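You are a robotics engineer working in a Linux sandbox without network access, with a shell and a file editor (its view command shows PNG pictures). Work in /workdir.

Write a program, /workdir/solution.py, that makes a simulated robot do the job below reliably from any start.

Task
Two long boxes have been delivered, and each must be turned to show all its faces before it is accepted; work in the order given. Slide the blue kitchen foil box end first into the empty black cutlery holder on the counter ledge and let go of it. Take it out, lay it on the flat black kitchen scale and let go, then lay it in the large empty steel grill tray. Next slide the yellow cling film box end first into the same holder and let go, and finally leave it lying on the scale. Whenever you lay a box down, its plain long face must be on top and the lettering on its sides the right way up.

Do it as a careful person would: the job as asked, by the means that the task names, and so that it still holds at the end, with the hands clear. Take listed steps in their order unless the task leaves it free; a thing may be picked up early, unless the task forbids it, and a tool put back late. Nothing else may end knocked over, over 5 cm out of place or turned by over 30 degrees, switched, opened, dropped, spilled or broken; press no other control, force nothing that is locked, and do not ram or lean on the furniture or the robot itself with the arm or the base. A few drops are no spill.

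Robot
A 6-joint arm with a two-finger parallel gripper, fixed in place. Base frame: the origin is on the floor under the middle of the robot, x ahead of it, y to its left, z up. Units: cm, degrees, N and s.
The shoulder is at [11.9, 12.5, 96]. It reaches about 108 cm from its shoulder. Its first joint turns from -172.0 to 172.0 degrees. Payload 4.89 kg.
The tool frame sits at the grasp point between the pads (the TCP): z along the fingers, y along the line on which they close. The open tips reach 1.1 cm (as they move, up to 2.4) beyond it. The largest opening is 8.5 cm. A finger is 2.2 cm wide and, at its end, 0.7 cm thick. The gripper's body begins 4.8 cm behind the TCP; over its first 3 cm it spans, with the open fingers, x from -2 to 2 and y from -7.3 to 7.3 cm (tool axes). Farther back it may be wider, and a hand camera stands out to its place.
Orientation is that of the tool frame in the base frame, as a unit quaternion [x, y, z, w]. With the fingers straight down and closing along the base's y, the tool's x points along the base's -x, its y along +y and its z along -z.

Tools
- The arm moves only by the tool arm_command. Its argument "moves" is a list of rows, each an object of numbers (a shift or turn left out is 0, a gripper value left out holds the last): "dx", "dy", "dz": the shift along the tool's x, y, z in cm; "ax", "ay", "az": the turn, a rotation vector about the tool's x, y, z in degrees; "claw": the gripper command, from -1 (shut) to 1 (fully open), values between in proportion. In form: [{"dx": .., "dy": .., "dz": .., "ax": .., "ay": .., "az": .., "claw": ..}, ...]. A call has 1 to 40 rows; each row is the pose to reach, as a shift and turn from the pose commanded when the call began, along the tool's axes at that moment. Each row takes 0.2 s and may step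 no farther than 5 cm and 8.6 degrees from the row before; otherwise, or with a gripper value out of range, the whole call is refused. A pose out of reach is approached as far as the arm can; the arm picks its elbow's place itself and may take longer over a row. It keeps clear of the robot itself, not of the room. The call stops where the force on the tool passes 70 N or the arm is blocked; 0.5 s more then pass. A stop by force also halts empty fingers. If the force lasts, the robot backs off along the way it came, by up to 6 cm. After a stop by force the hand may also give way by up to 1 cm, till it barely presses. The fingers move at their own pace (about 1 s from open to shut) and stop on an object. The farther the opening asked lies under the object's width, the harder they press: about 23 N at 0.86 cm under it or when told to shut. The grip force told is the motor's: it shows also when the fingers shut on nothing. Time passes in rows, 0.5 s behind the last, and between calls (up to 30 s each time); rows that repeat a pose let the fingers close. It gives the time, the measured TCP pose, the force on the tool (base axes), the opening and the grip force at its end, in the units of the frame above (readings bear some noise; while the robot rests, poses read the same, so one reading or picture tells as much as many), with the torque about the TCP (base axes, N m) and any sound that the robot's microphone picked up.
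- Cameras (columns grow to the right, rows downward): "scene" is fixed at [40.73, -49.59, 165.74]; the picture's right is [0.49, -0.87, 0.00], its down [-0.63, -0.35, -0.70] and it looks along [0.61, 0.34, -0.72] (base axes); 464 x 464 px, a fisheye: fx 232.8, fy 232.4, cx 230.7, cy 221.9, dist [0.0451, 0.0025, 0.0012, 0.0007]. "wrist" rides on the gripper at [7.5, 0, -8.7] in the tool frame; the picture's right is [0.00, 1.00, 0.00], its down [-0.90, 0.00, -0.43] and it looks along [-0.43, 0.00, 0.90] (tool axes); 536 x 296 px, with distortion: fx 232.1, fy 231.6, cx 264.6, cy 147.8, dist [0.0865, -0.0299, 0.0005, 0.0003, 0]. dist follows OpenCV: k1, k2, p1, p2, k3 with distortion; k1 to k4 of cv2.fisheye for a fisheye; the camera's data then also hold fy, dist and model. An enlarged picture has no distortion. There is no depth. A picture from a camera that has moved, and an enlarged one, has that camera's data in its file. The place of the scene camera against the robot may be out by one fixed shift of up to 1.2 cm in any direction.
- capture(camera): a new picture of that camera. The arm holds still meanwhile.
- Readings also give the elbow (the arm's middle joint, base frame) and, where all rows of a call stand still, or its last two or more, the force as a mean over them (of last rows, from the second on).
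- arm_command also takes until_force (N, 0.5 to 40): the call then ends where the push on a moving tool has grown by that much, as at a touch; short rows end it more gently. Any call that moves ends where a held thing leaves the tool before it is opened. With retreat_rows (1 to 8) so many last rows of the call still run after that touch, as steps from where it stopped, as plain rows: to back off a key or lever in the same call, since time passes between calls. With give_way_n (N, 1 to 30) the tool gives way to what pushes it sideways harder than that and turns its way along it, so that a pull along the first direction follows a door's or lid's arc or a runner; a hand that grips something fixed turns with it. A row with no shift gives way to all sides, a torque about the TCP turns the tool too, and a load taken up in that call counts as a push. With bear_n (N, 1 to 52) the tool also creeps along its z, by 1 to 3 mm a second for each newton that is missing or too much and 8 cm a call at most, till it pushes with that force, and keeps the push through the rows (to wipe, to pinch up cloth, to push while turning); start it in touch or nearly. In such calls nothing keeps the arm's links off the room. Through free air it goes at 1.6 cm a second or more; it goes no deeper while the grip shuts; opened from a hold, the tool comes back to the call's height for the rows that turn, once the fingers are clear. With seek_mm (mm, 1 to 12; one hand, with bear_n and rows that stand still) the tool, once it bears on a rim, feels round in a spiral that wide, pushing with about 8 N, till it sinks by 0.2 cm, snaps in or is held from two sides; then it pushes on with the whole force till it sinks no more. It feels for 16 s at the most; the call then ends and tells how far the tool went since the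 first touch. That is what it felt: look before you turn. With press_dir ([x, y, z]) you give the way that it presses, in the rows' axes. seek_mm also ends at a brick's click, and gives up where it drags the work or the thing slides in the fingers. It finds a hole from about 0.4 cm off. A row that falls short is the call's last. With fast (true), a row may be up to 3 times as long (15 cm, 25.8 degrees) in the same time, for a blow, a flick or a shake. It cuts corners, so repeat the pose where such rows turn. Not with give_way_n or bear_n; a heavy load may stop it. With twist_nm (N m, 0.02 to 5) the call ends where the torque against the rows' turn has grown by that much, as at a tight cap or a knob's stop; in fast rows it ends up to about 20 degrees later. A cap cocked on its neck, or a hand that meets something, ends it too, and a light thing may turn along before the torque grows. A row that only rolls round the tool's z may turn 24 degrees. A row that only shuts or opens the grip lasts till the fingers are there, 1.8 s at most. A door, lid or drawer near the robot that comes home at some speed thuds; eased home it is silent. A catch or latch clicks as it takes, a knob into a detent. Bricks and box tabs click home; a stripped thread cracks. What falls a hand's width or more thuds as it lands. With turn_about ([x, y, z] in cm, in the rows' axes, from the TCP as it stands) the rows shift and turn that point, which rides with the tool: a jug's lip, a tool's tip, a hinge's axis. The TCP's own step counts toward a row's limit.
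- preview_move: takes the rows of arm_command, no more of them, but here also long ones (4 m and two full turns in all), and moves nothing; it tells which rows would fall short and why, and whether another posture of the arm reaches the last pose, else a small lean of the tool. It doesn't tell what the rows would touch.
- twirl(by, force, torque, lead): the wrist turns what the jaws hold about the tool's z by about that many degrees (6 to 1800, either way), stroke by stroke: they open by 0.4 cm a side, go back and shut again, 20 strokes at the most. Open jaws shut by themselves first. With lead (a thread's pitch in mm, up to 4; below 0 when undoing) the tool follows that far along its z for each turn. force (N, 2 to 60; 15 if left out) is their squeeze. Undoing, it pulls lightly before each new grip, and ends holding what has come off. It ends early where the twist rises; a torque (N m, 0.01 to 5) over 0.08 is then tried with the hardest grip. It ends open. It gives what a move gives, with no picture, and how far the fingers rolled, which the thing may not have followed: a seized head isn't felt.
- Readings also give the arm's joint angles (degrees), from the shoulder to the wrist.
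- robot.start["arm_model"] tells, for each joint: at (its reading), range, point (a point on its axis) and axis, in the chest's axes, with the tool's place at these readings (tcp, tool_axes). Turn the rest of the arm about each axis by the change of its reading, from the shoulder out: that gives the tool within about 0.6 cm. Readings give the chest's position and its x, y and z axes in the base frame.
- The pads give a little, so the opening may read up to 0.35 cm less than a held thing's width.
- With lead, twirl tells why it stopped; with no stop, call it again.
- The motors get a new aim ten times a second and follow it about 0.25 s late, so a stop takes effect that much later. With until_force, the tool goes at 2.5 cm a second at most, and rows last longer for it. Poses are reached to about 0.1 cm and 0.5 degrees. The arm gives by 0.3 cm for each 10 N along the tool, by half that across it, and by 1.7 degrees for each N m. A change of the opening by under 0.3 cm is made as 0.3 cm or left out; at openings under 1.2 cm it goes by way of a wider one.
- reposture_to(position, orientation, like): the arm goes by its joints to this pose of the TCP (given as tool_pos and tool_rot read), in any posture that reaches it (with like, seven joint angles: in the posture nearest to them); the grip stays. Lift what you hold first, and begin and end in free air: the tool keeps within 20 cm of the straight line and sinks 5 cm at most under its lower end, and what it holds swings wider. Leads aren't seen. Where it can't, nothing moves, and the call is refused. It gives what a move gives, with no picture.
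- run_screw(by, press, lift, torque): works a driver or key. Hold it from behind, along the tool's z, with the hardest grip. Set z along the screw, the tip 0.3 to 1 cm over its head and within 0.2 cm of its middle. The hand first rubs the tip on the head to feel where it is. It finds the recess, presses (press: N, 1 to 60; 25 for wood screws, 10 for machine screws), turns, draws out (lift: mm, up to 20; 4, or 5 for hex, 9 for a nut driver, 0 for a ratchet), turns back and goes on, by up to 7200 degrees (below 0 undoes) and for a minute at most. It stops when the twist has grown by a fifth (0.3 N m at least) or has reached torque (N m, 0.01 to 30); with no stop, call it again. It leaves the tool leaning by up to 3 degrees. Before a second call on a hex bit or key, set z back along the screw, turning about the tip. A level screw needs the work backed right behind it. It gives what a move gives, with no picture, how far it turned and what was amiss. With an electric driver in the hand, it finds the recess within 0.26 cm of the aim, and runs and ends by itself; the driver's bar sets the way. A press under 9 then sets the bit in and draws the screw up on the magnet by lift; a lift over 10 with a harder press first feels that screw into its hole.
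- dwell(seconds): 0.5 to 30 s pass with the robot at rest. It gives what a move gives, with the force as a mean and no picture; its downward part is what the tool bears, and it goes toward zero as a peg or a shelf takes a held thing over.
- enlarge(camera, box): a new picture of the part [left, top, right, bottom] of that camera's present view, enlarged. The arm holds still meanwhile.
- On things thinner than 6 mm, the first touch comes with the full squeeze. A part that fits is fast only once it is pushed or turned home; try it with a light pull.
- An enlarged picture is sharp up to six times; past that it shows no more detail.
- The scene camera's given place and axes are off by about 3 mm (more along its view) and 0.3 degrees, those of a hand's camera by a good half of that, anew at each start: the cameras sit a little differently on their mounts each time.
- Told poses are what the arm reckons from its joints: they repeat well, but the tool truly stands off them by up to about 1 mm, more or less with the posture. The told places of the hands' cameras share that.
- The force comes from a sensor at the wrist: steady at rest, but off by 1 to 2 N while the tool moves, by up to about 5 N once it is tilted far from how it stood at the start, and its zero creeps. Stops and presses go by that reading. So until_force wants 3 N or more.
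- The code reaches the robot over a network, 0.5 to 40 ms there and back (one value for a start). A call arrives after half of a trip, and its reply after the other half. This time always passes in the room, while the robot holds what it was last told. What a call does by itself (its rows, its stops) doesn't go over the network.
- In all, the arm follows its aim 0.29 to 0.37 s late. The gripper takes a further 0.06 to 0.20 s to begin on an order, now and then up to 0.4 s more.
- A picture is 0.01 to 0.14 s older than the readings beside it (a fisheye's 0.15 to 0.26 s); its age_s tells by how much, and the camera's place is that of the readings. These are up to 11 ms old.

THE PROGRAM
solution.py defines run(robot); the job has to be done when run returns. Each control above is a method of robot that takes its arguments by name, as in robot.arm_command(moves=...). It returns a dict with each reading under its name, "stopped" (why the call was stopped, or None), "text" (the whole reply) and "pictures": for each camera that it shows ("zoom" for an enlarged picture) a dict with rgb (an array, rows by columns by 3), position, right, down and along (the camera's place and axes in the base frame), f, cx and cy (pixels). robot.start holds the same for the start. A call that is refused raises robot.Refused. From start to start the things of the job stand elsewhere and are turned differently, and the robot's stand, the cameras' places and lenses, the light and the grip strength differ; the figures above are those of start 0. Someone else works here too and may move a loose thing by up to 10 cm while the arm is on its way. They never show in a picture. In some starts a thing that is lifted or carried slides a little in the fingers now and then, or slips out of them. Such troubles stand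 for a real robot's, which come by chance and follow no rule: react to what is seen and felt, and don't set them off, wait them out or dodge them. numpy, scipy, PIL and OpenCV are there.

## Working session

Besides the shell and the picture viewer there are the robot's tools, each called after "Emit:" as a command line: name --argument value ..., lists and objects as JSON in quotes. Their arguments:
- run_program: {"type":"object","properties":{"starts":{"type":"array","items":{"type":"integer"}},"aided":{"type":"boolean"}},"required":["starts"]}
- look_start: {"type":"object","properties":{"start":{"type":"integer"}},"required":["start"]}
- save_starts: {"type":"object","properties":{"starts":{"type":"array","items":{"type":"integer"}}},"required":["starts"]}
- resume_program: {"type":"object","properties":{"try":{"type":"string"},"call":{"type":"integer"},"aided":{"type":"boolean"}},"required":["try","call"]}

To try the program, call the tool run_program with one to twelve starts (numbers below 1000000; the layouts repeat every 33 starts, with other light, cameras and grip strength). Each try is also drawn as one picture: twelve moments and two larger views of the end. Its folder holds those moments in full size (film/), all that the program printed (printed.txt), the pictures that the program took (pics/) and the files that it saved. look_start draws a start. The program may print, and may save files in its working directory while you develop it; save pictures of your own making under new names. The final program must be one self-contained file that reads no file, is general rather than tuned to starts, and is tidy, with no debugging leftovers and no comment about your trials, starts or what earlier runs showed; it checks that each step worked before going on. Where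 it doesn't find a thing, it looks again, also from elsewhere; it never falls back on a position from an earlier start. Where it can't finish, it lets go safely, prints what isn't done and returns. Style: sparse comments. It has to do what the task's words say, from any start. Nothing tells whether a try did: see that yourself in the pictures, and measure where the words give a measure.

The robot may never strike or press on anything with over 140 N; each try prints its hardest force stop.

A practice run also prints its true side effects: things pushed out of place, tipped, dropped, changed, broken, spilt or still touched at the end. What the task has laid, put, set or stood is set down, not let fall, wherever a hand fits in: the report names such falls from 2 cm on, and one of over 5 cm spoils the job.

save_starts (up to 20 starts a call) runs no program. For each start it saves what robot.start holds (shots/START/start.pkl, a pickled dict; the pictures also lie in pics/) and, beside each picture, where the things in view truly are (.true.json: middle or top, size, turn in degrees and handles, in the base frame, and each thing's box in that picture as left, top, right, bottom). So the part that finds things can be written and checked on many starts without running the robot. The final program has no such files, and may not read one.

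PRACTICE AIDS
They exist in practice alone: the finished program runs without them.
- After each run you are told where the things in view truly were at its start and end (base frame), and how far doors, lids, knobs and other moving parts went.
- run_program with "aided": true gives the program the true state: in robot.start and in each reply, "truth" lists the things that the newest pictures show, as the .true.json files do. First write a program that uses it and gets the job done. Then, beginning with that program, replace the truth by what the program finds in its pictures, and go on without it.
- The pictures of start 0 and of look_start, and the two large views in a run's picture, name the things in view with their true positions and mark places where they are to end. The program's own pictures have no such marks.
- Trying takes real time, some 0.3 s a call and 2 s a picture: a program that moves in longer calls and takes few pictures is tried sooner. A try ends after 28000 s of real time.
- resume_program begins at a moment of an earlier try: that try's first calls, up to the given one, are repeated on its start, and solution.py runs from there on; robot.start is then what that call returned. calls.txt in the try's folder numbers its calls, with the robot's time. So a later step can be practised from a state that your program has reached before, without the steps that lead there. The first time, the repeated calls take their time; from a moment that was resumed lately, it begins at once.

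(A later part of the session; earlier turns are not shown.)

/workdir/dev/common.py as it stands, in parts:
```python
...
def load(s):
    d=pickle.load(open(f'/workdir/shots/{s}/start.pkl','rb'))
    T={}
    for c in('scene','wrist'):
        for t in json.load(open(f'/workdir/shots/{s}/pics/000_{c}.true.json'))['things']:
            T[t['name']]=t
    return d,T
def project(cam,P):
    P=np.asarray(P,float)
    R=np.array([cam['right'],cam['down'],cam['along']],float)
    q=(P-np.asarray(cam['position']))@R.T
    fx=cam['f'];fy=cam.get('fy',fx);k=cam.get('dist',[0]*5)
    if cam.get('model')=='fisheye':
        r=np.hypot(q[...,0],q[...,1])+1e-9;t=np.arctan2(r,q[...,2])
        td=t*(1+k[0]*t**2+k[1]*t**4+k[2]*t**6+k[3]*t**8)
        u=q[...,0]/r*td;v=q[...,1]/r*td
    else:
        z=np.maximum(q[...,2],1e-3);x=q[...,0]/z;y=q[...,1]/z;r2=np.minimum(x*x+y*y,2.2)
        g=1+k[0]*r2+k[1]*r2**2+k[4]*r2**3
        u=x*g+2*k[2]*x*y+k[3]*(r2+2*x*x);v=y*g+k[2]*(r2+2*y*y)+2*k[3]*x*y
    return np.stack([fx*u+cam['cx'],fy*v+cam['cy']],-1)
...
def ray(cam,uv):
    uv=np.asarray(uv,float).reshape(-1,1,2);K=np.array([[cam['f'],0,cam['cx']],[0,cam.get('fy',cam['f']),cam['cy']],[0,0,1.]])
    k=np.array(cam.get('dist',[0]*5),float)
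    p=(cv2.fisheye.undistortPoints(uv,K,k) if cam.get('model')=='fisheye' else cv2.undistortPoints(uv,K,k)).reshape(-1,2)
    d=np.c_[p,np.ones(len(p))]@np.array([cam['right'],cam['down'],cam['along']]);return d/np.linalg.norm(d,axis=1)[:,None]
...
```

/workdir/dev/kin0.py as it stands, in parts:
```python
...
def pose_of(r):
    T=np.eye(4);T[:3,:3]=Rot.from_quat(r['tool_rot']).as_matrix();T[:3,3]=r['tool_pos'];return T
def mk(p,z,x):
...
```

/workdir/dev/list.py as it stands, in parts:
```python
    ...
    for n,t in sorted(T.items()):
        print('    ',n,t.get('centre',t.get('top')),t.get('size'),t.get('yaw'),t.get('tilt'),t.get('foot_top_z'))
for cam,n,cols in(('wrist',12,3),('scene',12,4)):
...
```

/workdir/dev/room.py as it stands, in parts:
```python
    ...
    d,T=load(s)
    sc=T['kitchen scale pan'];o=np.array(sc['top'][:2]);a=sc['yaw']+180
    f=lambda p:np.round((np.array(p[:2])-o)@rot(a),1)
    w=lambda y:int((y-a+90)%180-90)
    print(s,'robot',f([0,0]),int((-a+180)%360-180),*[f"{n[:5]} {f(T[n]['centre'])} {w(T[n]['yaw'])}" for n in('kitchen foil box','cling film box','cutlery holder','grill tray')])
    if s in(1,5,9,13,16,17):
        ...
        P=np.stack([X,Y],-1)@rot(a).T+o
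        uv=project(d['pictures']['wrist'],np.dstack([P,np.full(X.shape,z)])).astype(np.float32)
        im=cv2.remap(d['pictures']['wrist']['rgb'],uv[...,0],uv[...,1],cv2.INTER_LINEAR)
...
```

View /workdir/dev/a.png

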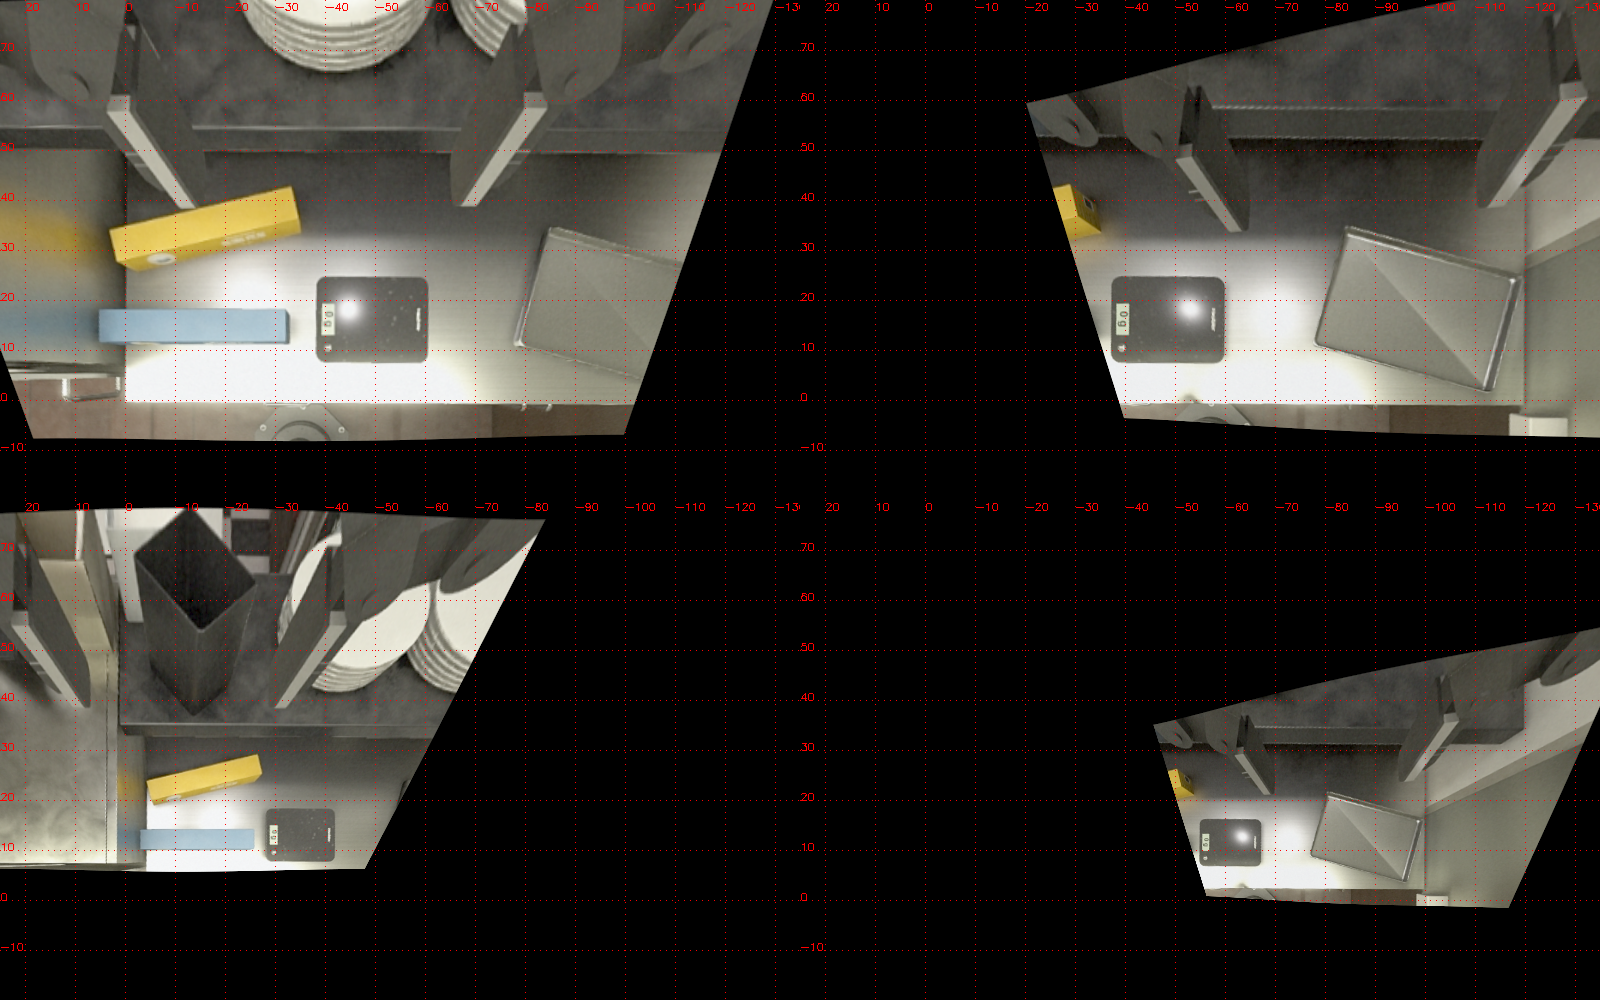

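```bash
cd /workdir/dev; cat > p1_geom.py <<'E'
"""Stands two long boxes in the cutlery holder and lays them on the scale and in the grill tray.

Units are cm, N and radians; poses are 4 x 4 matrices in the robot's base frame.
A box's frame has x along it and z out of its plain face.
"""
import itertools

import cv2
import numpy as np
from scipy.spatial.transform import Rotation

X, Y, Z = np.eye(3)
DEG = np.pi / 180
SIGNS = np.array(list(itertools.product((-1, 1), repeat=3)), float)

COUNTER_Z, LEDGE_Z = 90.0, 115.0
BOX = np.array([17.0, 3.0, 3.0])
HOLDER = np.array([6.75, 5.0, 7.5])
SCALE = np.array([8.5, 11.0, 0.9])
TRAY = np.array([18.0, 12.0, 1.25])

# Extents from the counter's front corner at the pizza warmer: x into the counter, y to the left.
FURNITURE = {
    "counter": ((0, 65), (-120, 0), (0, 90)),
    "ledge": ((35, 65), (-120, 1), (111, 115)),
    "back panel": ((60, 65), (-120, 0), (90, 111)),
    "warmer": ((4.5, 65), (1.5, 110), (0, 115)),
    "warmer handle": ((0, 5), (0, 14), (80, 97)),
    "plates": ((40.5, 65), (-78.5, -29.5), (115, 121.5)),
    "napkins": ((55.5, 64), (-12.7, 0), (115, 126.5)),
    "straws": ((48, 63), (-3, 14), (115, 139)),
    "till": ((35, 65), (14, 110), (115, 145)),
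    "wall": ((-150, 150), (-140, -119.5), (0, 250)),
    "order display": ((-60, 0), (-120, -111), (85, 125)),
    "fridge": ((68, 130), (-120, -55), (0, 210)),
}


# ---------------------------------------------------------------- geometry

def unit(v):
    return v / (np.linalg.norm(v, axis=-1, keepdims=True) + 1e-12)


def pose(position=(0, 0, 0), rotvec=(0, 0, 0)):
    T = np.eye(4)
    T[:3, :3] = Rotation.from_rotvec(np.array(rotvec, float)).as_matrix()
    T[:3, 3] = position
    return T


def frame(position, x, z):
    z = unit(np.array(z, float))
    x = unit(x - z * (x @ z))
    T = np.eye(4)
    T[:3, :3] = np.c_[x, np.cross(z, x), z]
    T[:3, 3] = position
    return T


def inv(T):
    return np.linalg.inv(T)


def apply(T, points):
    return np.asarray(points) @ T[:3, :3].T + T[:3, 3]


def shifted(T, by):
    return pose(by) @ T


def yaw_of(T):
    return np.arctan2(T[1, 0], T[0, 0])


def rotvec_of(T):
    return Rotation.from_matrix(T[:3, :3]).as_rotvec()


def gap(A, B):
    """Distance and angle between two poses."""
    return np.linalg.norm(A[:3, 3] - B[:3, 3]), np.linalg.norm(rotvec_of(inv(A) @ B))


def straight(A, B, step=1.0, turn=2 * DEG):
    distance, angle = gap(A, B)
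    n = int(max(distance / step, angle / turn)) + 1
    D = inv(A) @ B
    return [A @ pose(D[:3, 3] * t, rotvec_of(D) * t) for t in np.arange(1, n + 1) / n]


def block(T, extents):
    """A solid, given as the pose of its middle and its half sizes."""
    extents = np.array(extents, float)
    return T @ pose(extents.mean(1)), (extents[:, 1] - extents[:, 0]) / 2


def distance_to(solid, points):
    T, half = solid
    d = abs((points - T[:3, 3].astype(points.dtype)) @ T[:3, :3].astype(points.dtype)) - half.astype(points.dtype)
    x, y, z = d[..., 0], d[..., 1], d[..., 2]
    outside = np.maximum(x, 0) ** 2 + np.maximum(y, 0) ** 2 + np.maximum(z, 0) ** 2
    return np.sqrt(outside) + np.minimum(np.maximum(np.maximum(x, y), z), 0)


def hides(solid, eye, points, slack=1.0):
    """Whether the solid stands between the eye and each point."""
    T, half = solid
    origin = (eye - T[:3, 3]) @ T[:3, :3]
    rays = (points - eye) @ T[:3, :3] + 1e-9
    a, b = (-half - origin) / rays, (half - origin) / rays
    enter, leave = np.minimum(a, b).max(-1), np.maximum(a, b).min(-1)
    return (enter < leave) & (leave > 0) & (enter < 1 - slack / np.linalg.norm(rays, axis=-1))


def chain(a, b, n, radius=0.0):
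    return np.c_[np.linspace(a, b, n), np.full(n, radius)]


# ---------------------------------------------------------------- the arm's model

SHOULDER = np.array([6.0, 0.0, 96.0])
UPPER_ARM, FOREARM, SIDE_STEP, WRIST_STEP, HAND_LENGTH = 42.5, 39.2, 13.4, 10.0, 24.2
JOINT_MIN = np.array([-165, -90, 12, -60, 15, -171]) * DEG
JOINT_MAX = np.array([165, 105, 152, 265, 165, 171]) * DEG
EYE = np.array([7.5, 0.0, -8.7])
EYE_AXES = np.array([[0, 1, 0], [-0.902, 0, -0.4316], [-0.4316, 0, 0.902]])
OPEN = 8.5


def arm_axes(q1):
    c, s = np.cos(q1), np.sin(q1)
    return np.stack([c, s, 0 * c], -1), np.stack([-s, c, 0 * c], -1)


def dot(a, b):
    return (a * b).sum(-1)


def joints_for(T):
    """Joint angles for tool poses, elbow up; NaN where out of reach."""
    T = np.asarray(T)
    x, z = T[..., :3, 0], T[..., :3, 2]
    wrist = T[..., :3, 3] - HAND_LENGTH * z - SHOULDER
    radius = np.hypot(wrist[..., 0], wrist[..., 1])
    q1 = np.arctan2(wrist[..., 1], wrist[..., 0]) - np.arcsin(np.minimum(SIDE_STEP / radius, 1))
    out, side = arm_axes(q1)
    link = unit(np.cross(z, side))
    r, h = dot(wrist - WRIST_STEP * link, out), (wrist - WRIST_STEP * link)[..., 2]
    c = (r * r + h * h - UPPER_ARM ** 2 - FOREARM ** 2) / (2 * UPPER_ARM * FOREARM)
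    q3 = np.where((abs(c) < 1) & (radius > SIDE_STEP + 3), np.arccos(np.clip(c, -1, 1)), np.nan)
    q2 = np.arctan2(r, h) - np.arctan2(FOREARM * np.sin(q3), UPPER_ARM + FOREARM * np.cos(q3))
    q4 = (q2 + q3 + np.arctan2(link[..., 2], dot(link, out)) + 76 * DEG) % (2 * np.pi) - 76 * DEG
    q5 = np.arccos(np.clip(dot(z, side), -1, 1))
    q6 = np.arctan2(dot(np.cross(x, link), z), -dot(link, x))
    return np.stack([q1, q2, q3, q4, q5, q6], -1)


def in_range(q):
    return ((q >= JOINT_MIN) & (q <= JOINT_MAX)).all(-1)


def arm_at(q):
    """Tool poses for joint angles (n, 6), and the centres of the spheres that cover the links."""
    out, side = arm_axes(q[:, 0])
    q2, q3, q4, q5, q6 = (q[:, i, None] for i in range(1, 6))
    elbow = SHOULDER + UPPER_ARM * (np.sin(q2) * out + np.cos(q2) * Z)
    end = elbow + FOREARM * (np.sin(q2 + q3) * out + np.cos(q2 + q3) * Z)
    link = np.cos(q4 - q2 - q3) * out + np.sin(q4 - q2 - q3) * Z
    knuckle = end + SIDE_STEP * side
    z = np.cos(q5) * side + np.sin(q5) * np.cross(side, link)
    x = -np.cos(q6) * link - np.sin(q6) * np.cross(z, link)
    T = np.tile(np.eye(4), (len(q), 1, 1))
    T[:, :3] = np.stack([x, np.cross(z, x), z, knuckle + WRIST_STEP * link + HAND_LENGTH * z], -1)
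    spans = ((SHOULDER - 14 * Z + 0 * side, SHOULDER + 0 * side, 3),
             (SHOULDER + 13.8 * side, elbow + 13.8 * side, 7), (elbow, end, 8),
             (end - 2 * side, knuckle, 4), (knuckle - 2.5 * link, knuckle + 5 * link, 2))
    return T, np.concatenate([np.linspace(a, b, n, axis=1) for a, b, n in spans], 1)


LINK_RADII = np.array([8.0] * 3 + [7.5] + [6.0] * 5 + [7.5, 6.5] + [4.8] * 13)
FAR_LINKS = slice(0, 16)


def hand_spheres(width):
    y = width / 2
    parts = [chain((0, 0, -26.5), (0, 0, -16), 4, 4.8), chain((0, 0, -13), (0, 0, -9.5), 2, 4.4),
             chain((0, 0, -7), (0, 0, -7), 1, 2.3), chain((4.5, 0, -12), (8.2, 0, -10.2), 2, 3.0)]
    for s in (-1, 1):
        parts += [chain((x, s * (y + 0.45), -2.4), (x, s * (y + 0.45), 1.4), 3, 0.55) for x in (-0.7, 0.7)]
        parts += [chain((0, s * (y + 1.0), -3.6), (0, s * 5.3, -6.3), 2, 2.0),
                  chain((0, s * 2.8, -7), (0, s * 4.2, -9.3), 2, 2.2)]
    return np.vstack(parts)


def hand_solids(tool, width):
    """The fingers as the wrist camera sees them, slightly oversize."""
    y = width / 2
    parts = (((-1.35, 1.35), (y - 0.3, y + 1.1), (-4, 1.5 + (OPEN - width) * 0.35)),
             ((-2.1, 2.1), (y - 0.6, y + 3.2), (-9, -2.2)), ((-2.1, 2.1), (0, 7.3), (-9, -4.6)))
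    return [block(tool, (ex, sorted(s * np.array(ey)), ez)) for ex, ey, ez in parts for s in (-1, 1)]


BOX_SPHERES = np.vstack([chain((-14, 0, 0), (14, 0, 0), 11, 3.0)]
                        + [chain((-17, y, z), (17, y, z), 9) for y in (-3, 3) for z in (-3, 3)])
E
cat > p2_vision.py <<'E'


# ---------------------------------------------------------------- pictures

class Picture:
    def __init__(self, data, in_front=(), links=None):
        self.eye = np.array(data["position"], float)
        self.axes = np.array([data["right"], data["down"], data["along"]], float)
        self.focal = np.array([data["f"], data.get("fy", data["f"])])
        self.centre = np.array([data["cx"], data["cy"]])
        self.dist = np.array(data.get("dist", np.zeros(5)), float)
        self.fisheye = data.get("model") == "fisheye"
        self.in_front, self.links = list(in_front), links
        self.rgb = cv2.GaussianBlur(np.asarray(data["rgb"], np.float32), (0, 0), 0.6)
        self.log = np.log(self.rgb + 12)
        self.grey = np.log(self.rgb.mean(2) + 12)

    def project(self, points):
        """Pixels of the points, and whether they are in the picture."""
        p = (points - self.eye) @ self.axes.T
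        k = self.dist
        if self.fisheye:
            r = np.hypot(p[..., 0], p[..., 1]) + 1e-9
            t = np.arctan2(r, p[..., 2])
            xy = p[..., :2] * (t * np.polyval([*k[3::-1], 1], t * t) / r)[..., None]
            ahead = t < 1.05
        else:
            xy = p[..., :2] / np.maximum(p[..., 2:], 1e-3)
            r2 = dot(xy, xy)
            ahead = r2 < 2.0
            r2 = np.minimum(r2, 2.0)[..., None]
            tangential = k[[3, 2]]
            xy = xy * (np.polyval([k[4], k[1], k[0], 1], r2) + 2 * (xy @ tangential)[..., None]) + r2 * tangential
        uv = np.clip(xy * self.focal + self.centre, -1e4, 1e4)
        size = np.array(self.grey.shape[::-1])
        return uv, ahead & (uv > 2).all(-1) & (uv < size - 3).all(-1)

    def sees(self, points, solids=()):
        seen = self.project(points)[1]
        for solid in (*self.in_front, *solids):
            seen &= ~hides(solid, self.eye, points)
        if self.links is not None:
            rays = points - self.eye
            reach = np.linalg.norm(rays, axis=-1)
            for centre, radius in zip(self.links - self.eye, LINK_RADII + 1.0):
                along = rays @ centre / reach
                seen &= ~((along > 0) & (along < reach) & (centre @ centre - along ** 2 < radius ** 2))
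        return seen


def sample(image, uv):
    flat = uv.reshape(-1, uv.shape[-2], 2).astype(np.float32)
    values = cv2.remap(image, flat[..., 0], flat[..., 1], cv2.INTER_LINEAR, borderMode=cv2.BORDER_REPLICATE)
    return values.reshape(uv.shape[:-1] + image.shape[2:])


def plan_view(picture, image, centre, radius, cell, z, solids):
    """The image redrawn on a level plane, indexed [x, y], and the part of it that is seen."""
    n = int(radius / cell)
    ticks = np.arange(-n, n + 1) * cell
    points = np.stack(np.broadcast_arrays(centre[0] + ticks[:, None], centre[1] + ticks, z), -1)
    rough = picture.sees(points[::3, ::3], solids).astype(np.float32)
    seen = cv2.resize(cv2.erode(rough, np.ones((2, 2))), points.shape[:2])
    return sample(image, picture.project(points)[0]), seen


def outline(hx, hy, z, weight=1.0, sign=0, corner=0.0):
    """Level edges as (axis they face, x, y, z, half length, sign of the step in brightness, weight)."""
    return ([(0, s * hx, 0, z, hy - corner, s * sign, weight) for s in (-1, 1)]
            + [(1, 0, s * hy, z, hx - corner, s * sign, weight) for s in (-1, 1)])


def edge_search(pictures, edges, centre, reach, yaws, cell, solids=(), contrast=0.08, bonus=None):
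    """The place within reach of centre and the yaw at which the edges fit the pictures best."""
    extent = max(np.hypot(abs(e[1]) + e[4] * e[0], abs(e[2]) + e[4] * (1 - e[0])) for e in edges)
    radius = extent + reach * 1.42 + 4 * cell
    planes = {z: [plan_view(p, p.grey, centre, radius, cell, z, solids) for p in pictures]
              for z in {e[3] for e in edges}}
    n, m = int(radius / cell), int(reach / cell)
    piece = 2 * int(1.5 / cell + 1) + 1
    best = (-np.inf, None)
    for yaw in yaws:
        M = cv2.getRotationMatrix2D((n, n), -yaw / DEG, 1)
        turned = {z: [[cv2.warpAffine(a, M, a.shape) for a in view] for view in views] for z, views in planes.items()}
        responses = {}
        total, weights, full = 0, 0, 0
        for axis, x, y, z, half, sign, weight in edges:
            if (axis, z, sign) not in responses:
                summed = count = 0
                for grey, seen in turned[z]:
                    smooth = cv2.blur(grey, (piece, 1) if axis == 0 else (1, piece))
                    before, after = np.roll(smooth, 1, axis), np.roll(smooth, -1, axis)
                    step = after - before
                    strength = np.maximum(sign * step, 0) if sign else np.hypot(step, 2 * smooth - before - after)
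                    summed, count = summed + seen * strength / (strength + contrast), count + seen
                responses[axis, z, sign] = summed, count
            length = 2 * int(half / cell) + 1
            i, j = n + round(x / cell), n + round(y / cell)
            summed, count = (cv2.blur(a, (length, 1) if axis == 0 else (1, length))[i - m:i + m + 1, j - m:j + m + 1]
                             for a in responses[axis, z, sign])
            total = total + weight * (summed + 0.1) / (count + 0.4)
            weights, full = weights + weight * np.minimum(count, 1), full + weight
        ticks = np.arange(-m, m + 1) * cell
        places = apply(pose((*centre[:2], 0), yaw * Z), np.stack(np.broadcast_arrays(ticks[:, None], ticks, 0), -1))
        score = total / full + (bonus(places, yaw) if bonus else 0)
        at = np.unravel_index(np.argmax(score), score.shape)
        if score[at] > best[0]:
            best = (score[at], pose(places[at], yaw * Z), weights[at] / full)
    return best


ROOM_EDGES = [(0, 0, -30, 90, 30, 1, 2.0), (0, 0, -90, 90, 30, 1, 1.0), (1, 15, 0, 90, 15, -1, 1.0),
              (0, 35, -30, 115, 30, 0, 1.0), (0, 35, -90, 115, 30, 0, 0.5), (0, 35, -30, 111, 30, 0, 0.5),
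              (1, 50, 1, 115, 15, 0, 0.5), (1, 30, 1.8, 115, 22, 0, 0.5), (1, 30, 4.2, 115, 22, 0, 0.5),
              (0, 7.5, 25, 115, 20, 0, 0.5)]
E
cat > t2.py <<'E'
import time,sys
exec(open('p1_geom.py').read()+open('p2_vision.py').read())
from common import load,S,Image
def wrist(d):
    T=pose(d['tool_pos'],Rotation.from_quat(d['tool_rot']).as_rotvec());q=joints_for(T)
    TT,L=arm_at(q[None]);assert gap(TT[0],T)[0]<.01 and gap(TT[0],T)[1]<1e-3
    return Picture(d['pictures']['wrist'],hand_solids(T,8.5),L[0])
ims=[];R={}
for s in S:
    d,T=load(s);p=wrist(d);t=time.time()
    sc,F,cov=edge_search([p],ROOM_EDGES,(25,15),45,np.arange(-60,61,1.5)*DEG,1.0,contrast=.15)
    t1=time.time()-t
    sc2,F,cov=edge_search([p],ROOM_EDGES,F[:2,3],3,yaw_of(F)+np.arange(-2,2.1,.25)*DEG,.33)
    R[s]=F
    f=lambda n:(apply(inv(F),T[n].get('centre',T[n].get('top')))[:2].round(0).astype(int).tolist(),int((T[n]['yaw']-yaw_of(F)/DEG+90)%180-90))
    print(s,round(sc,2),round(sc2,2),round(cov,2),'yawerr',round((yaw_of(F)/DEG-T['kitchen scale pan']['yaw'])%360-180,1),'rob',inv(F)[:2,3].round(0),*[f(n) for n in('kitchen foil box','cling film box','cutlery holder','kitchen scale pan','grill tray')])
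print(t1,time.time()-t)
pickle=__import__('pickle');pickle.dump(R,open('rooms.pkl','wb'))
d,T=load(5);p=wrist(d)
yy,xx=np.mgrid[:296,:536]
from common import ray
P=p.eye+50*ray(d['pictures']['wrist'],np.stack([xx,yy],-1))
im=d['pictures']['wrist']['rgb'].copy();im[~p.sees(P).reshape(296,536),0]=200
Image.fromarray(cv2.resize(im,None,fx=1.5,fy=1.5)).save('a.png')
E
python3 t2.py
```

```text
0 0.44 0.47 0.35 yawerr -0.8 rob [-35. -22.] ([14, -11], -89) ([36, -1], -31) ([45, -5], 16) ([22, -46], 0) ([20, -82], -78)
1 0.55 0.59 0.7 yawerr -0.5 rob [-32. -28.] ([15, -16], -89) ([33, -18], -76) ([45, -13], 41) ([17, -51], 0) ([19, -98], 75)
2 0.48 0.53 0.55 yawerr 0.0 rob [-34. -36.] ([4, -22], -90) ([26, -22], 4) ([45, -15], 84) ([11, -57], 0) ([28, -86], 17)
3 0.51 0.55 0.54 yawerr -0.5 rob [-27. -31.] ([7, -22], 89) ([31, -21], 20) ([55, -20], -89) ([13, -58], 0) ([32, -97], 45)
5 0.48 0.5 0.46 yawerr 0.0 rob [-32. -33.] ([8, -27], -90) ([28, -35], -36) ([45, -13], 8) ([16, -63], 0) ([22, -93], 85)
6 0.48 0.51 0.55 yawerr -0.5 rob [-36. -30.] ([8, -16], -89) ([32, -27], -19) ([46, -14], -22) ([16, -52], 0) ([23, -81], -11)
7 0.53 0.58 0.69 yawerr -0.2 rob [-31. -32.] ([4, -21], -89) ([26, -28], -39) ([55, -20], -89) ([12, -57], 0) ([26, -90], 67)
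8 0.54 0.58 0.63 yawerr -0.5 rob [-34. -36.] ([7, -20], -81) ([22, -22], 87) ([46, -13], -65) ([13, -58], 0) ([19, -98], -22)
9 0.52 0.55 0.64 yawerr 0.2 rob [-35. -36.] ([14, -20], 89) ([33, -15], -58) ([44, -13], 85) ([21, -58], 0) ([17, -107], 4)
10 0.5 0.55 0.67 yawerr 0.0 rob [-28. -27.] ([7, -19], 76) ([33, -23], -1) ([56, -20], -90) ([17, -63], 0) ([18, -92], 1)
11 0.55 0.58 0.69 yawerr -0.2 rob [-28. -34.] ([11, -18], -72) ([28, -18], -82) ([43, -9], -84) ([17, -53], 0) ([29, -101], -13)
12 0.53 0.58 0.67 yawerr -0.5 rob [-28. -33.] ([11, -19], 83) ([36, -12], -15) ([43, -12], -89) ([16, -52], 0) ([31, -86], 23)
13 0.51 0.53 0.55 yawerr -0.2 rob [-32. -30.] ([6, -32], 81) ([31, -28], -57) ([45, -15], -25) ([17, -66], 0) ([14, -105], 13)
14 0.49 0.52 0.55 yawerr 0.5 rob [-33. -46.] ([10, -22], -64) ([31, -18], -75) ([41, -14], -17) ([25, -58], 0) ([28, -99], -56)
15 0.53 0.58 0.64 yawerr 0.2 rob [-27. -32.] ([11, -22], -89) ([27, -30], 55) ([55, -20], 89) ([16, -64], 0) ([26, -104], 0)
16 0.54 0.57 0.67 yawerr -0.2 rob [-31. -25.] ([13, -22], -89) ([33, -23], 32) ([55, -20], -89) ([21, -58], 0) ([36, -98], -58)
17 0.49 0.49 0.58 yawerr 0.2 rob [-28.  -8.] ([8, -1], 89) ([28, 12], 42) ([55, 4], 89) ([16, -37], 0) ([34, -75], 72)
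18 0.52 0.57 0.71 yawerr 0.0 rob [-27. -34.] ([8, -22], 86) ([26, -24], 53) ([42, -15], 39) ([10, -58], 0) ([29, -96], 6)
19 0.32 0.32 0.16 yawerr -9.5 rob [-28. -38.] ([12, -31], -73) ([34, -21], -23) ([49, -7], 84) ([31, -55], 9) ([45, -90], 76)
20 0.54 0.58 0.66 yawerr 0.2 rob [-35. -32.] ([15, -20], -47) ([39, -22], -75) ([44, -12], -31) ([22, -58], 0) ([34, -102], -24)
21 0.55 0.58 0.75 yawerr 0.2 rob [-32. -28.] ([7, -16], -83) ([33, -22], -74) ([45, -15], 75) ([16, -54], 0) ([13, -88], -71)
22 0.53 0.59 0.68 yawerr 0.0 rob [-30. -34.] ([12, -17], -78) ([33, -27], 57) ([47, -14], 86) ([16, -61], 0) ([20, -99], 20)
23 0.53 0.54 0.65 yawerr 0.5 rob [-35. -18.] ([18, 4], -5) ([39, -10], 15) ([42, 12], -4) ([24, -39], 0) ([17, -77], -56)
24 0.53 0.55 0.64 yawerr -0.2 rob [-39. -31.] ([3, -22], -89) ([24, -20], 0) ([44, -15], -7) ([11, -58], 0) ([17, -90], 33)
25 0.35 0.35 0.16 yawerr 0.8 rob [-13. -30.] ([26, -26], 53) ([50, -20], -70) ([69, -21], 89) ([39, -58], 0) ([37, -94], -32)
26 0.52 0.54 0.5 yawerr -0.2 rob [-28. -28.] ([4, -22], -89) ([28, -18], -18) ([44, -13], -30) ([12, -58], 0) ([24, -103], 8)
27 0.55 0.59 0.65 yawerr -0.2 rob [-39. -29.] ([17, -17], -52) ([42, -21], 69) ([46, -15], 87) ([25, -57], 0) ([29, -100], 6)
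28 0.48 0.58 0.71 yawerr -0.2 rob [-26. -33.] ([8, -26], -89) ([33, -31], -1) ([42, -11], 72) ([17, -62], 0) ([34, -98], 89)
29 0.53 0.58 0.63 yawerr 0.0 rob [-33. -45.] ([9, -30], -90) ([30, -33], -46) ([43, -13], -78) ([17, -66], 0) ([32, -99], 41)
30 0.53 0.58 0.69 yawerr 0.2 rob [-29. -32.] ([9, -15], 89) ([31, -21], -6) ([42, -16], -4) ([17, -51], 0) ([27, -88], 17)
31 0.47 0.48 0.62 yawerr 0.0 rob [-27.   1.] ([11, 18], 81) ([29, 13], -89) ([55, 13], -90) ([12, -24], 0) ([20, -57], 61)
32 0.53 0.58 0.62 yawerr -0.5 rob [-31. -25.] ([6, -28], -84) ([25, -28], -81) ([46, -12], 72) ([17, -63], 0) ([22, -96], 30)
3.492927074432373 7.650285720825195
```

View /workdir/dev/a.png

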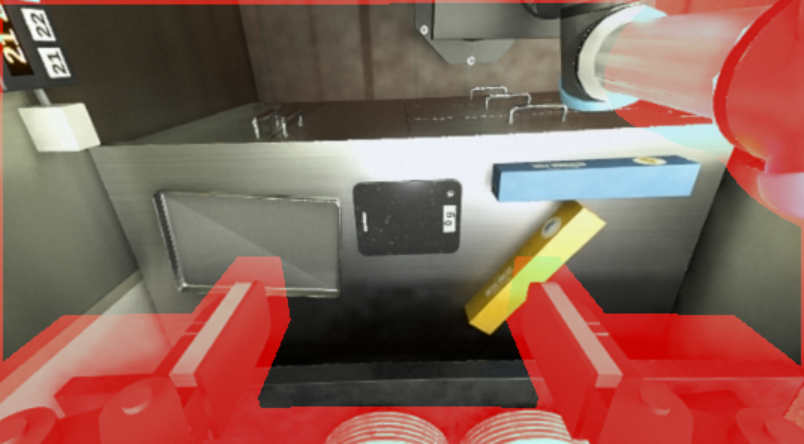

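```bash
cd /workdir/dev; sed -i 's/^from scipy.spatial.transform import Rotation/from scipy.optimize import minimize\nfrom scipy.spatial.transform import Rotation/; s/^FAR_LINKS = .*/FAR_LINKS = 18/' p1_geom.py
cat > p4_motion.py <<'E'


# ---------------------------------------------------------------- keeping clear

JOINT_SWEEP = np.array([70.0, 70.0, 55.0, 35.0, 30.0, 18.0])


class Space:
    """The clearance of the arm, and of a box that it holds, from a set of solids and from itself."""

    def __init__(self, solids, width=OPEN, grasp=None):
        self.solids, self.grasp = list(solids), grasp
        self.spheres = hand_spheres(width)
        if grasp is not None:
            self.spheres = np.vstack([self.spheres, np.c_[apply(inv(grasp), BOX_SPHERES[:, :3]), BOX_SPHERES[:, 3]]])

    def gaps(self, q):
        tools, links = arm_at(q)
        carried = self.spheres[:, :3] @ tools[:, :3, :3].transpose(0, 2, 1) + tools[:, None, :3, 3]
        points = np.concatenate([links[:, 3:], carried], 1)
        room = np.min([distance_to(solid, points) for solid in self.solids], 0)
        far = links[:, :FAR_LINKS]
        squares = dot(carried, carried)[..., None] + dot(far, far)[:, None] - 2 * carried @ far.transpose(0, 2, 1)
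        own = (np.sqrt(abs(squares)) - LINK_RADII[:FAR_LINKS]).min(-1)
        room[:, -own.shape[1]:] = np.minimum(room[:, -own.shape[1]:], own)
        return room - np.r_[LINK_RADII[3:], self.spheres[:, 3]], tools

    def clearance(self, tools):
        """The least gap at each tool pose; -inf where the arm cannot take it."""
        q = joints_for(tools)
        reached = in_range(q)
        least = np.full(reached.shape, -np.inf)
        if reached.any():
            least[reached] = self.gaps(q[reached])[0].min(1)
        return least


def resample(path, step=None, count=None):
    along = np.r_[0, np.cumsum(np.linalg.norm(np.diff(path, axis=0) * JOINT_SWEEP, axis=1) + 1e-6)]
    at = np.linspace(0, along[-1], count or int(along[-1] / step) + 2)
    return np.stack([np.interp(at, along, joint) for joint in path.T], 1)


def find_path(space, start, goal, room=None, rounds=4):
    """A smooth way through joint space between two tool poses, as tool poses; None if there is none."""
    ends = joints_for([start, goal])
    if not np.isfinite(ends).all():
        return None
    needed = min(1.5, space.gaps(ends)[0].min() - 0.25)
    inward = X if room is None else room[:3, 0]
    rng = np.random.default_rng(0)

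    def penalty(q):
        gaps, tools = space.gaps(q)
        cost = (np.maximum(5 - gaps, 0) ** 2).sum(1) * 0.3 + (np.maximum(2 - gaps, 0) ** 2).sum(1) * 6
        if space.grasp is not None:
            middle = (tools @ inv(space.grasp))[:, :3, 3]
            cost = cost + np.maximum(12 - (middle - room[:3, 3]) @ inward, 0) ** 2 * 0.3
        return cost

    def guess():
        ways = [shifted(T, Z * up - inward * back) for T, (back, ups) in
                zip((start, goal), [(rng.uniform(0, 20), (0, rng.uniform(0, 35))) for _ in "ab"]) for up in ups]
        vias = joints_for(ways)[[0, 1, 3, 2]]
        vias = vias[in_range(vias) & (abs(vias[:, 5] - ends[[0, 0, 1, 1], 5]) < 1)]
        return resample(np.vstack([ends[0], vias, ends[1]]), count=count)

    def objective(inner):
        path = np.vstack([ends[0], inner.reshape(-1, 6) / JOINT_SWEEP, ends[1]])
        steps = np.diff(path, axis=0) * JOINT_SWEEP
        nudged = path[1:-1, None] + np.vstack([np.zeros(6), np.diag(1e-3 / JOINT_SWEEP)])
        costs = penalty(nudged.reshape(-1, 6)).reshape(-1, 7)
        slope = (costs[:, 1:] - costs[:, :1]) / 1e-3 + 4 * (steps[:-1] - steps[1:])
        return costs[:, 0].sum() + 2 * (steps ** 2).sum(), slope.ravel()

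    direct = resample(ends, step=1.5)
    if space.gaps(direct)[0].min() > (4 if len(direct) > 12 else needed) and space.grasp is None:
        return arm_at(direct)[0]
    count = int(np.clip(len(direct) / 3 + 8, 10, 32))
    bounds = list(zip(np.minimum(JOINT_MIN, ends.min(0)) * JOINT_SWEEP,
                      np.maximum(JOINT_MAX, ends.max(0)) * JOINT_SWEEP)) * (count - 2)
    for _ in range(rounds):
        guesses = [resample(ends, count=count)] + [guess() for _ in range(25)]
        first = min(guesses, key=lambda p: penalty(p).sum() + 2 * ((np.diff(p, axis=0) * JOINT_SWEEP) ** 2).sum())
        best = minimize(objective, (first[1:-1] * JOINT_SWEEP).ravel(), jac=True, method="L-BFGS-B",
                        bounds=bounds, options={"maxiter": 60, "ftol": 1e-4}).x
        path = resample(np.vstack([ends[0], best.reshape(-1, 6) / JOINT_SWEEP, ends[1]]), step=1.0)
        if space.gaps(path)[0].min() > needed:
            return arm_at(path)[0]
    return None


# ---------------------------------------------------------------- driving the arm

class Setback(Exception):
    """A step did not work out; look again and repeat it."""


class Arm:
    def __init__(self, robot):
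        self.robot, self.reading = robot, robot.start
        self.aim = self.tool
        self.claw = 1.0

    @property
    def tool(self):
        return pose(self.reading["tool_pos"], Rotation.from_quat(self.reading["tool_rot"]).as_rotvec())

    @property
    def width(self):
        return self.reading["gripper_width"]

    def send(self, poses, **options):
        rows = []
        for T in poses:
            D = inv(self.aim) @ T
            values = (*D[:3, 3], *rotvec_of(D) / DEG, self.claw)
            rows.append(dict(zip(("dx", "dy", "dz", "ax", "ay", "az", "claw"), map(float, values))))
        try:
            self.reading = self.robot.arm_command(moves=rows, **options)
        except self.robot.Refused as refusal:
            raise Setback(f"the arm refused a move ({refusal})")
        distance, angle = gap(self.tool, poses[-1])
        arrived = not self.reading["stopped"] and distance < 1.2 and angle < 3 * DEG
        self.aim = poses[-1] if arrived else self.tool
        return arrived

    def follow(self, way, pace=1.0, **options):
        """Goes along closely spaced poses, easing in and out; tells whether it got to the last."""
        way = [self.aim, *way]
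        moves = [gap(a, b) for a, b in zip(way, way[1:])]
        rows = np.r_[0, np.cumsum([max(d / 4.0, a / (7 * DEG)) / pace + 1e-6 for d, a in moves])]
        n = int(rows[-1]) + 3
        speed = np.minimum(np.minimum(np.arange(1, n + 1), np.arange(n, 0, -1)), 3)
        poses = []
        for at in np.cumsum(speed) / speed.sum() * rows[-1]:
            i = int(np.clip(np.searchsorted(rows, at), 1, len(way) - 1))
            D, t = inv(way[i - 1]) @ way[i], (at - rows[i - 1]) / (rows[i] - rows[i - 1])
            poses.append(way[i - 1] @ pose(D[:3, 3] * t, rotvec_of(D) * t))
        poses.append(poses[-1])
        for part in np.array_split(np.array(poses), (len(poses) + 39) // 40):
            if not self.send(part, **options):
                return False
        self.aim = self.tool
        return True

    def line(self, goal, pace=0.5, **options):
        return self.follow(straight(self.aim, goal), pace, **options)

    def open_to(self, width):
        self.claw = float(np.clip(2 * width / OPEN - 1, -1, 1))
        self.send([self.aim] * 5)
        for _ in range(3):
            before = self.width
            self.send([self.aim] * 2)
            if abs(self.width - before) < 0.05:
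                break

    def picture(self):
        tool = self.tool
        data = self.robot.capture(camera="wrist")["pictures"]["wrist"]
        return Picture(data, hand_solids(tool, self.width), arm_at(joints_for([tool]))[1][0])


def looking(eye, target, up):
    """The tool pose that puts the wrist camera at eye, facing target, with up at the picture's top."""
    along = unit(target - eye)
    down = unit(along * (up @ along) - up)
    axes = np.c_[np.cross(down, along), down, along] @ EYE_AXES
    return frame(eye - axes @ EYE, axes[:, 0], axes[:, 2])


# ---------------------------------------------------------------- grasps

def grasp_at(offset, pitch, side):
    """The tool in the box's frame, coming at the plain face and leaning toward the box's +x end by pitch."""
    depth = min(2.5, 4.8 * np.cos(pitch) - 2 * abs(np.sin(pitch)) - 0.7)
    return pose((offset, 0, BOX[2] - depth), pitch * Y) @ frame((0, 0, 0), side * X, -Z)


def all_grasps():
    grasps, costs = [], []
    for offset, pitch, side in itertools.product(np.arange(-6, 6.1, 1.5), np.arange(-45, 46, 5), (-1, 1)):
        G = grasp_at(offset, pitch * DEG, side)
        camera = apply(G, EYE + (0.7, 0, -1.5))
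        if camera[2] - 3.0 > BOX[2] + 0.5:
            grasps.append(G)
            costs.append(0.12 * offset ** 2 + (pitch / 30) ** 2)
    return np.array(grasps), np.array(costs)


GRASPS, GRASP_COSTS = all_grasps()
E
cat > aided1.py <<'E'

import pickle,time
def run(robot):
    A=Arm(robot);T={}
    def upd(r):
        for t in r.get('truth',[]): T[t['name']]=t
    upd(robot.start)
    P=lambda n:pose(T[n].get('centre',T[n].get('top')),T[n]['yaw']*DEG*Z)
    p=A.picture()
    _,F,_=edge_search([p],ROOM_EDGES,(25,15),45,np.arange(-60,61,1.5)*DEG,1.0,contrast=.15)
    _,F,_=edge_search([p],ROOM_EDGES,F[:2,3],3,yaw_of(F)+np.arange(-2,2.1,.25)*DEG,.33)
    fur=[block(F,e) for e in FURNITURE.values()]
    def zoom(r=22):
        c=Picture(robot.start['pictures']['scene']);uv,ok=c.project(A.tool[:3,3][None]);s=232*r/np.linalg.norm(A.tool[:3,3]-c.eye)
        u,v=np.clip(uv[0],s,464-s)
        r=robot.enlarge(camera='scene',box=[int(u-s),int(v-s),int(u+s),int(v+s)]);upd(r)
    def st(tag):
        r=A.reading;print(tag,r['tool_pos'],r['ft_force'],r['wrist_torque'],r['gripper_width'],r['grip_force'],r['stopped'])
    def tb(n):
        upd(robot.capture(camera='wrist'));upd(robot.capture(camera='scene'));print('   truth',T[n]['centre'],T[n]['yaw'],T[n]['tilt'],T[n]['foot_top_z'])
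    H=P('cutlery holder');S=P('kitchen scale pan');R=P('grill tray');B=P('kitchen foil box');Yb=P('cling film box')
    sol=fur+[(H,HOLDER),(Yb,BOX),(S@pose((0,-1.8,-.9)),SCALE),(R,TRAY)]
    zoom()
    goalsH=[H@pose((0,0,10.2),k*np.pi/2*Z)@pose(rotvec=e*np.pi/2*Y) for k in range(4) for e in(-1,1)]
    goalsS=[S@pose((0,0,3),k*np.pi*Z) for k in range(2)]
    goalsT=[R@pose((0,0,2.5),k*np.pi*Z) for k in range(2)]
    lift=3
    for goals,h in((goalsH,17),(goalsS,4),(goalsT,5)):
        sp=Space(sol);t=time.time()
        c0=np.minimum(sp.clearance(B@GRASPS),sp.clearance(pose(Z*lift)@B@GRASPS))
        c1=np.array([np.minimum(sp.clearance(g@GRASPS),sp.clearance(pose(Z*h)@g@GRASPS)) for g in goals])
        c=np.minimum(c0,c1);cost=GRASP_COSTS+np.maximum(2-c,0)**2*3
        i,j=np.unravel_index(np.argmin(cost),cost.shape);G=GRASPS[j];g=goals[i]
        print('plan',c[i,j],G[:3,3],G[:3,2].round(2),G[:3,0].round(2),(joints_for(B@G)/DEG).round(),(joints_for(g@G)/DEG).round(),round(time.time()-t,2))
        pre=B@G@pose((0,0,-8));t=time.time()
        w=find_path(Space(sol+[(B,BOX)]),A.aim,pre,F);print('path',len(w),round(time.time()-t,2));A.follow(w);st('pre');tb('kitchen foil box')
        A.line(B@G,until_force=10);st('at');A.open_to(5.0);st('shut');A.line(shifted(A.aim,Z*lift));st('lifted');A.send([A.aim]*4);st('still');zoom();tb('kitchen foil box')
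        t=time.time();w=find_path(Space(sol,6,G),A.aim,pose(Z*h)@g@G,F);print('path',len(w),round(time.time()-t,2));A.follow(w);st('hover');zoom();tb('kitchen foil box')
        A.line(pose(Z*-1.5)@g@G,until_force=4);st('down');print((g@G)[:3,3].round(2));A.send([A.aim]*3);st('still');zoom()
        A.open_to(8.5);st('open');A.line(A.aim@pose((0,0,-8)));st('back');tb('kitchen foil box')
        B=g;lift=h
    print(A.reading['text'])
E
cat p1_geom.py p2_vision.py p4_motion.py aided1.py > ../solution.py
```

```text
(no output)
```

Emit:
run_program --starts '[22]' --aided true

```text
start 22: the program crashed; ended at 50 s after 36 calls; force stops 0; side effects: foil box was dropped, not set down; foil box doesn't lie flat; picture: runs/007_start22/film.png
truly, at the start (base frame, cm): kitchen foil box middle [42.5, 15.8, 93.0], turned -79.0 degrees; cutlery holder middle [77.3, 17.7, 122.5], turned 85.0 degrees; kitchen scale pan top [45.7, -28.1, 91.8], turned 179.0 degrees; grill tray middle [48.1, -66.8, 91.2], turned 19.0 degrees; cling film box middle [63.2, 5.2, 93.0], turned -124.0 degrees
truly, at the end (base frame, cm): kitchen foil box middle [79.7, 17.8, 132.4], turned 92.0 degrees; cutlery holder middle [80.5, 17.0, 122.5], turned 95.0 degrees; kitchen scale pan top [45.7, -28.1, 91.8], turned 179.0 degrees; grill tray middle [48.1, -66.8, 91.2], turned 19.0 degrees; cling film box middle [63.2, 5.2, 93.0], turned -124.0 degrees; wrapped straw middle [83.8, 35.6, 127.1], turned 89.0 degrees; wrapped straw middle [82.5, 35.8, 126.7], turned 89.0 degrees; wrapped straw middle [81.2, 36.2, 126.3], turned 89.0 degrees; wrapped straw middle [86.4, 35.7, 126.7], turned 89.0 degrees; wrapped straw middle [87.7, 35.5, 127.1], turned 89.0 degrees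; wrapped straw middle [85.1, 36.1, 126.3], turned 89.0 degrees; wrapped straw middle [89.0, 36.0, 126.3], turned 89.0 degrees; wrapped straw middle [90.3, 35.7, 126.7], turned 89.0 degrees; wrapped straw middle [91.6, 35.4, 127.1], turned 89.0 degrees; napkin dispenser middle [90.9, 26.0, 120.7], turned 90.0 degrees; straw holder middle [86.5, 41.0, 123.2], turned 89.0 degrees
truly, parts that move: top wrapping bench drawer slides from 0 (shut) to 352 (open) mm: 0 at the start, 0 to 0 on the way, 0 at the end; kitchen scale tare button slides from 0 (shut) to 2 (open) mm: -0 at the start, -0 to -0 on the way, -0 at the end; right pizza warmer door slides from 0 (shut) to 350 (open) mm: 0 at the start, 0 to 0 on the way, 0 at the end
  1.  -9. 130. 121.  90.  80.] [  8.  16.  93. 199. 103.   0.] 0.05
path 116 0.06
pre [42.84, 14.32, 101.5] [1.1, 0.3, 1.2] [-0.02, 0.16, 0.03] 8.51 0.1 None
   truth [42.5, 15.8, 93.0] -79.0 0 [90.0, 96.0]
at [42.76, 14.39, 93.53] [0.0, -0.1, 1.3] [0.01, 0.02, 0.03] 8.51 0.1 None
shut [42.77, 14.38, 93.59] [0.4, 0.8, 1.2] [-0.14, 0.19, 0.1] 5.73 34.6 None
lifted [42.78, 14.33, 96.35] [0.2, 0.4, -5.2] [-0.1, 0.01, 0.03] 5.63 33.6 None
still [42.78, 14.33, 96.35] [0.3, 0.3, -4.9] [-0.09, 0.03, 0.02] 5.63 33.4 None
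   truth [42.5, 15.7, 93.2] -79.0 1 [90.0, 96.4]
path 84 0.61
hover [76.94, 17.91, 151.26] [2.5, 1.6, -5.2] [0.12, 0.25, -0.21] 5.63 33.5 None
   truth [80.7, 17.6, 149.6] 177.0 91 [132.5, 166.6]
down [76.96, 17.86, 148.65] [1.9, 3.3, -3.0] [0.11, 0.12, -0.37] 5.63 33.6 stopped in row 3: the force on the tool changed by as much as was asked; the commanded pose now lies on the row's line, as far along as the tool got
[ 76.8   17.74 134.2 ]
still [76.96, 17.85, 148.65] [2.1, 3.1, -4.3] [0.12, 0.09, -0.35] 5.63 33.3 None
open [76.96, 17.85, 148.65] [2.1, 2.1, -0.2] [0.11, 0.07, -0.27] 8.51 0.0 None
back [69.04, 18.6, 148.64] [2.3, 1.6, -1.9] [0.12, -0.15, -0.21] 8.51 0.1 None
   truth [79.6, 18.9, 132.4] 142.0 90 [115.4, 149.4]
plan 1.5499999999758278 [1.5 0.  0.5] [ 0.  0. -1.] [-1.  0.  0.] [  8.  16.  93. 199. 103.   0.] [-53.   2. 117. 119.  90. 128.] 0.05
path 24 0.1
pre [68.83, 18.34, 134.21] [2.1, 2.4, -1.6] [0.12, -0.12, -0.31] 8.51 0.1 None
   truth [79.6, 18.9, 132.4] 142.0 90 [115.4, 149.4]
at [76.72, 17.71, 134.19] [2.7, 1.1, -1.4] [0.09, -0.09, -0.12] 8.51 0.0 None
shut [76.72, 17.77, 134.17] [2.0, 2.9, -1.6] [0.12, -0.02, -0.36] 5.08 0.5 None
lifted [76.83, 17.73, 151.21] [2.6, 2.8, -2.2] [0.11, -0.21, -0.39] 5.04 0.1 None
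still [76.83, 17.73, 151.2] [3.0, 3.0, -1.9] [0.12, -0.18, -0.44] 5.04 0.0 None
   truth [79.7, 17.8, 132.4] 92.0 90 [115.4, 149.4]
Traceback (most recent call last):
  File "solution.py", line 552, in run
    t=time.time();w=find_path(Space(sol,6,G),A.aim,pose(Z*h)@g@G,F);print('path',len(w),round(time.time()-t,2));A.follow(w);st('hover');zoom();tb('kitchen foil box')
                                                                                 ~~~^^^
TypeError: object of type 'NoneType' has no len()
```

```bash
cd /workdir; cat > dev/sheet.py <<'E'
import sys,glob,cv2,numpy as np
out=sys.argv[1];cols=int(sys.argv[2]);w=int(sys.argv[3]);fs=sys.argv[4:]
ims=[]
for f in fs:
    im=cv2.imread(f);im=cv2.resize(im,(w,int(w*im.shape[0]/im.shape[1])),interpolation=cv2.INTER_AREA if w<im.shape[1] else cv2.INTER_CUBIC);cv2.putText(im,f.split('/')[-1][:-4],(3,12),0,.45,(0,0,255));ims.append(im)
rows=[]
for i in range(0,len(ims),cols):
    r=ims[i:i+cols];h=max(m.shape[0] for m in r)
    r=[np.pad(m,((0,h-m.shape[0]),(0,0),(0,0))) for m in r]+[np.zeros((h,w,3),np.uint8)]*(cols-len(r));rows.append(np.hstack(r))
cv2.imwrite(out,np.vstack(rows))
E
R=runs/007_start22; ls $R/pics/*.png | tr '\n' ' '; python3 dev/sheet.py dev/a.png 3 500 $(ls $R/pics/*zoom.png | head -3) $(ls $R/pics/*wrist.png | sed -n 3,8p)
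```

```text
runs/007_start22/pics/000_scene.png runs/007_start22/pics/000_wrist.png runs/007_start22/pics/001_wrist.png runs/007_start22/pics/002_zoom.png runs/007_start22/pics/005_wrist.png runs/007_start22/pics/006_scene.png runs/007_start22/pics/013_zoom.png runs/007_start22/pics/014_wrist.png runs/007_start22/pics/015_scene.png runs/007_start22/pics/018_zoom.png runs/007_start22/pics/019_wrist.png runs/007_start22/pics/020_scene.png runs/007_start22/pics/023_zoom.png runs/007_start22/pics/028_wrist.png runs/007_start22/pics/029_scene.png runs/007_start22/pics/031_wrist.png runs/007_start22/pics/032_scene.png runs/007_start22/pics/040_zoom.png runs/007_start22/pics/041_wrist.png runs/007_start22/pics/042_scene.png 
```

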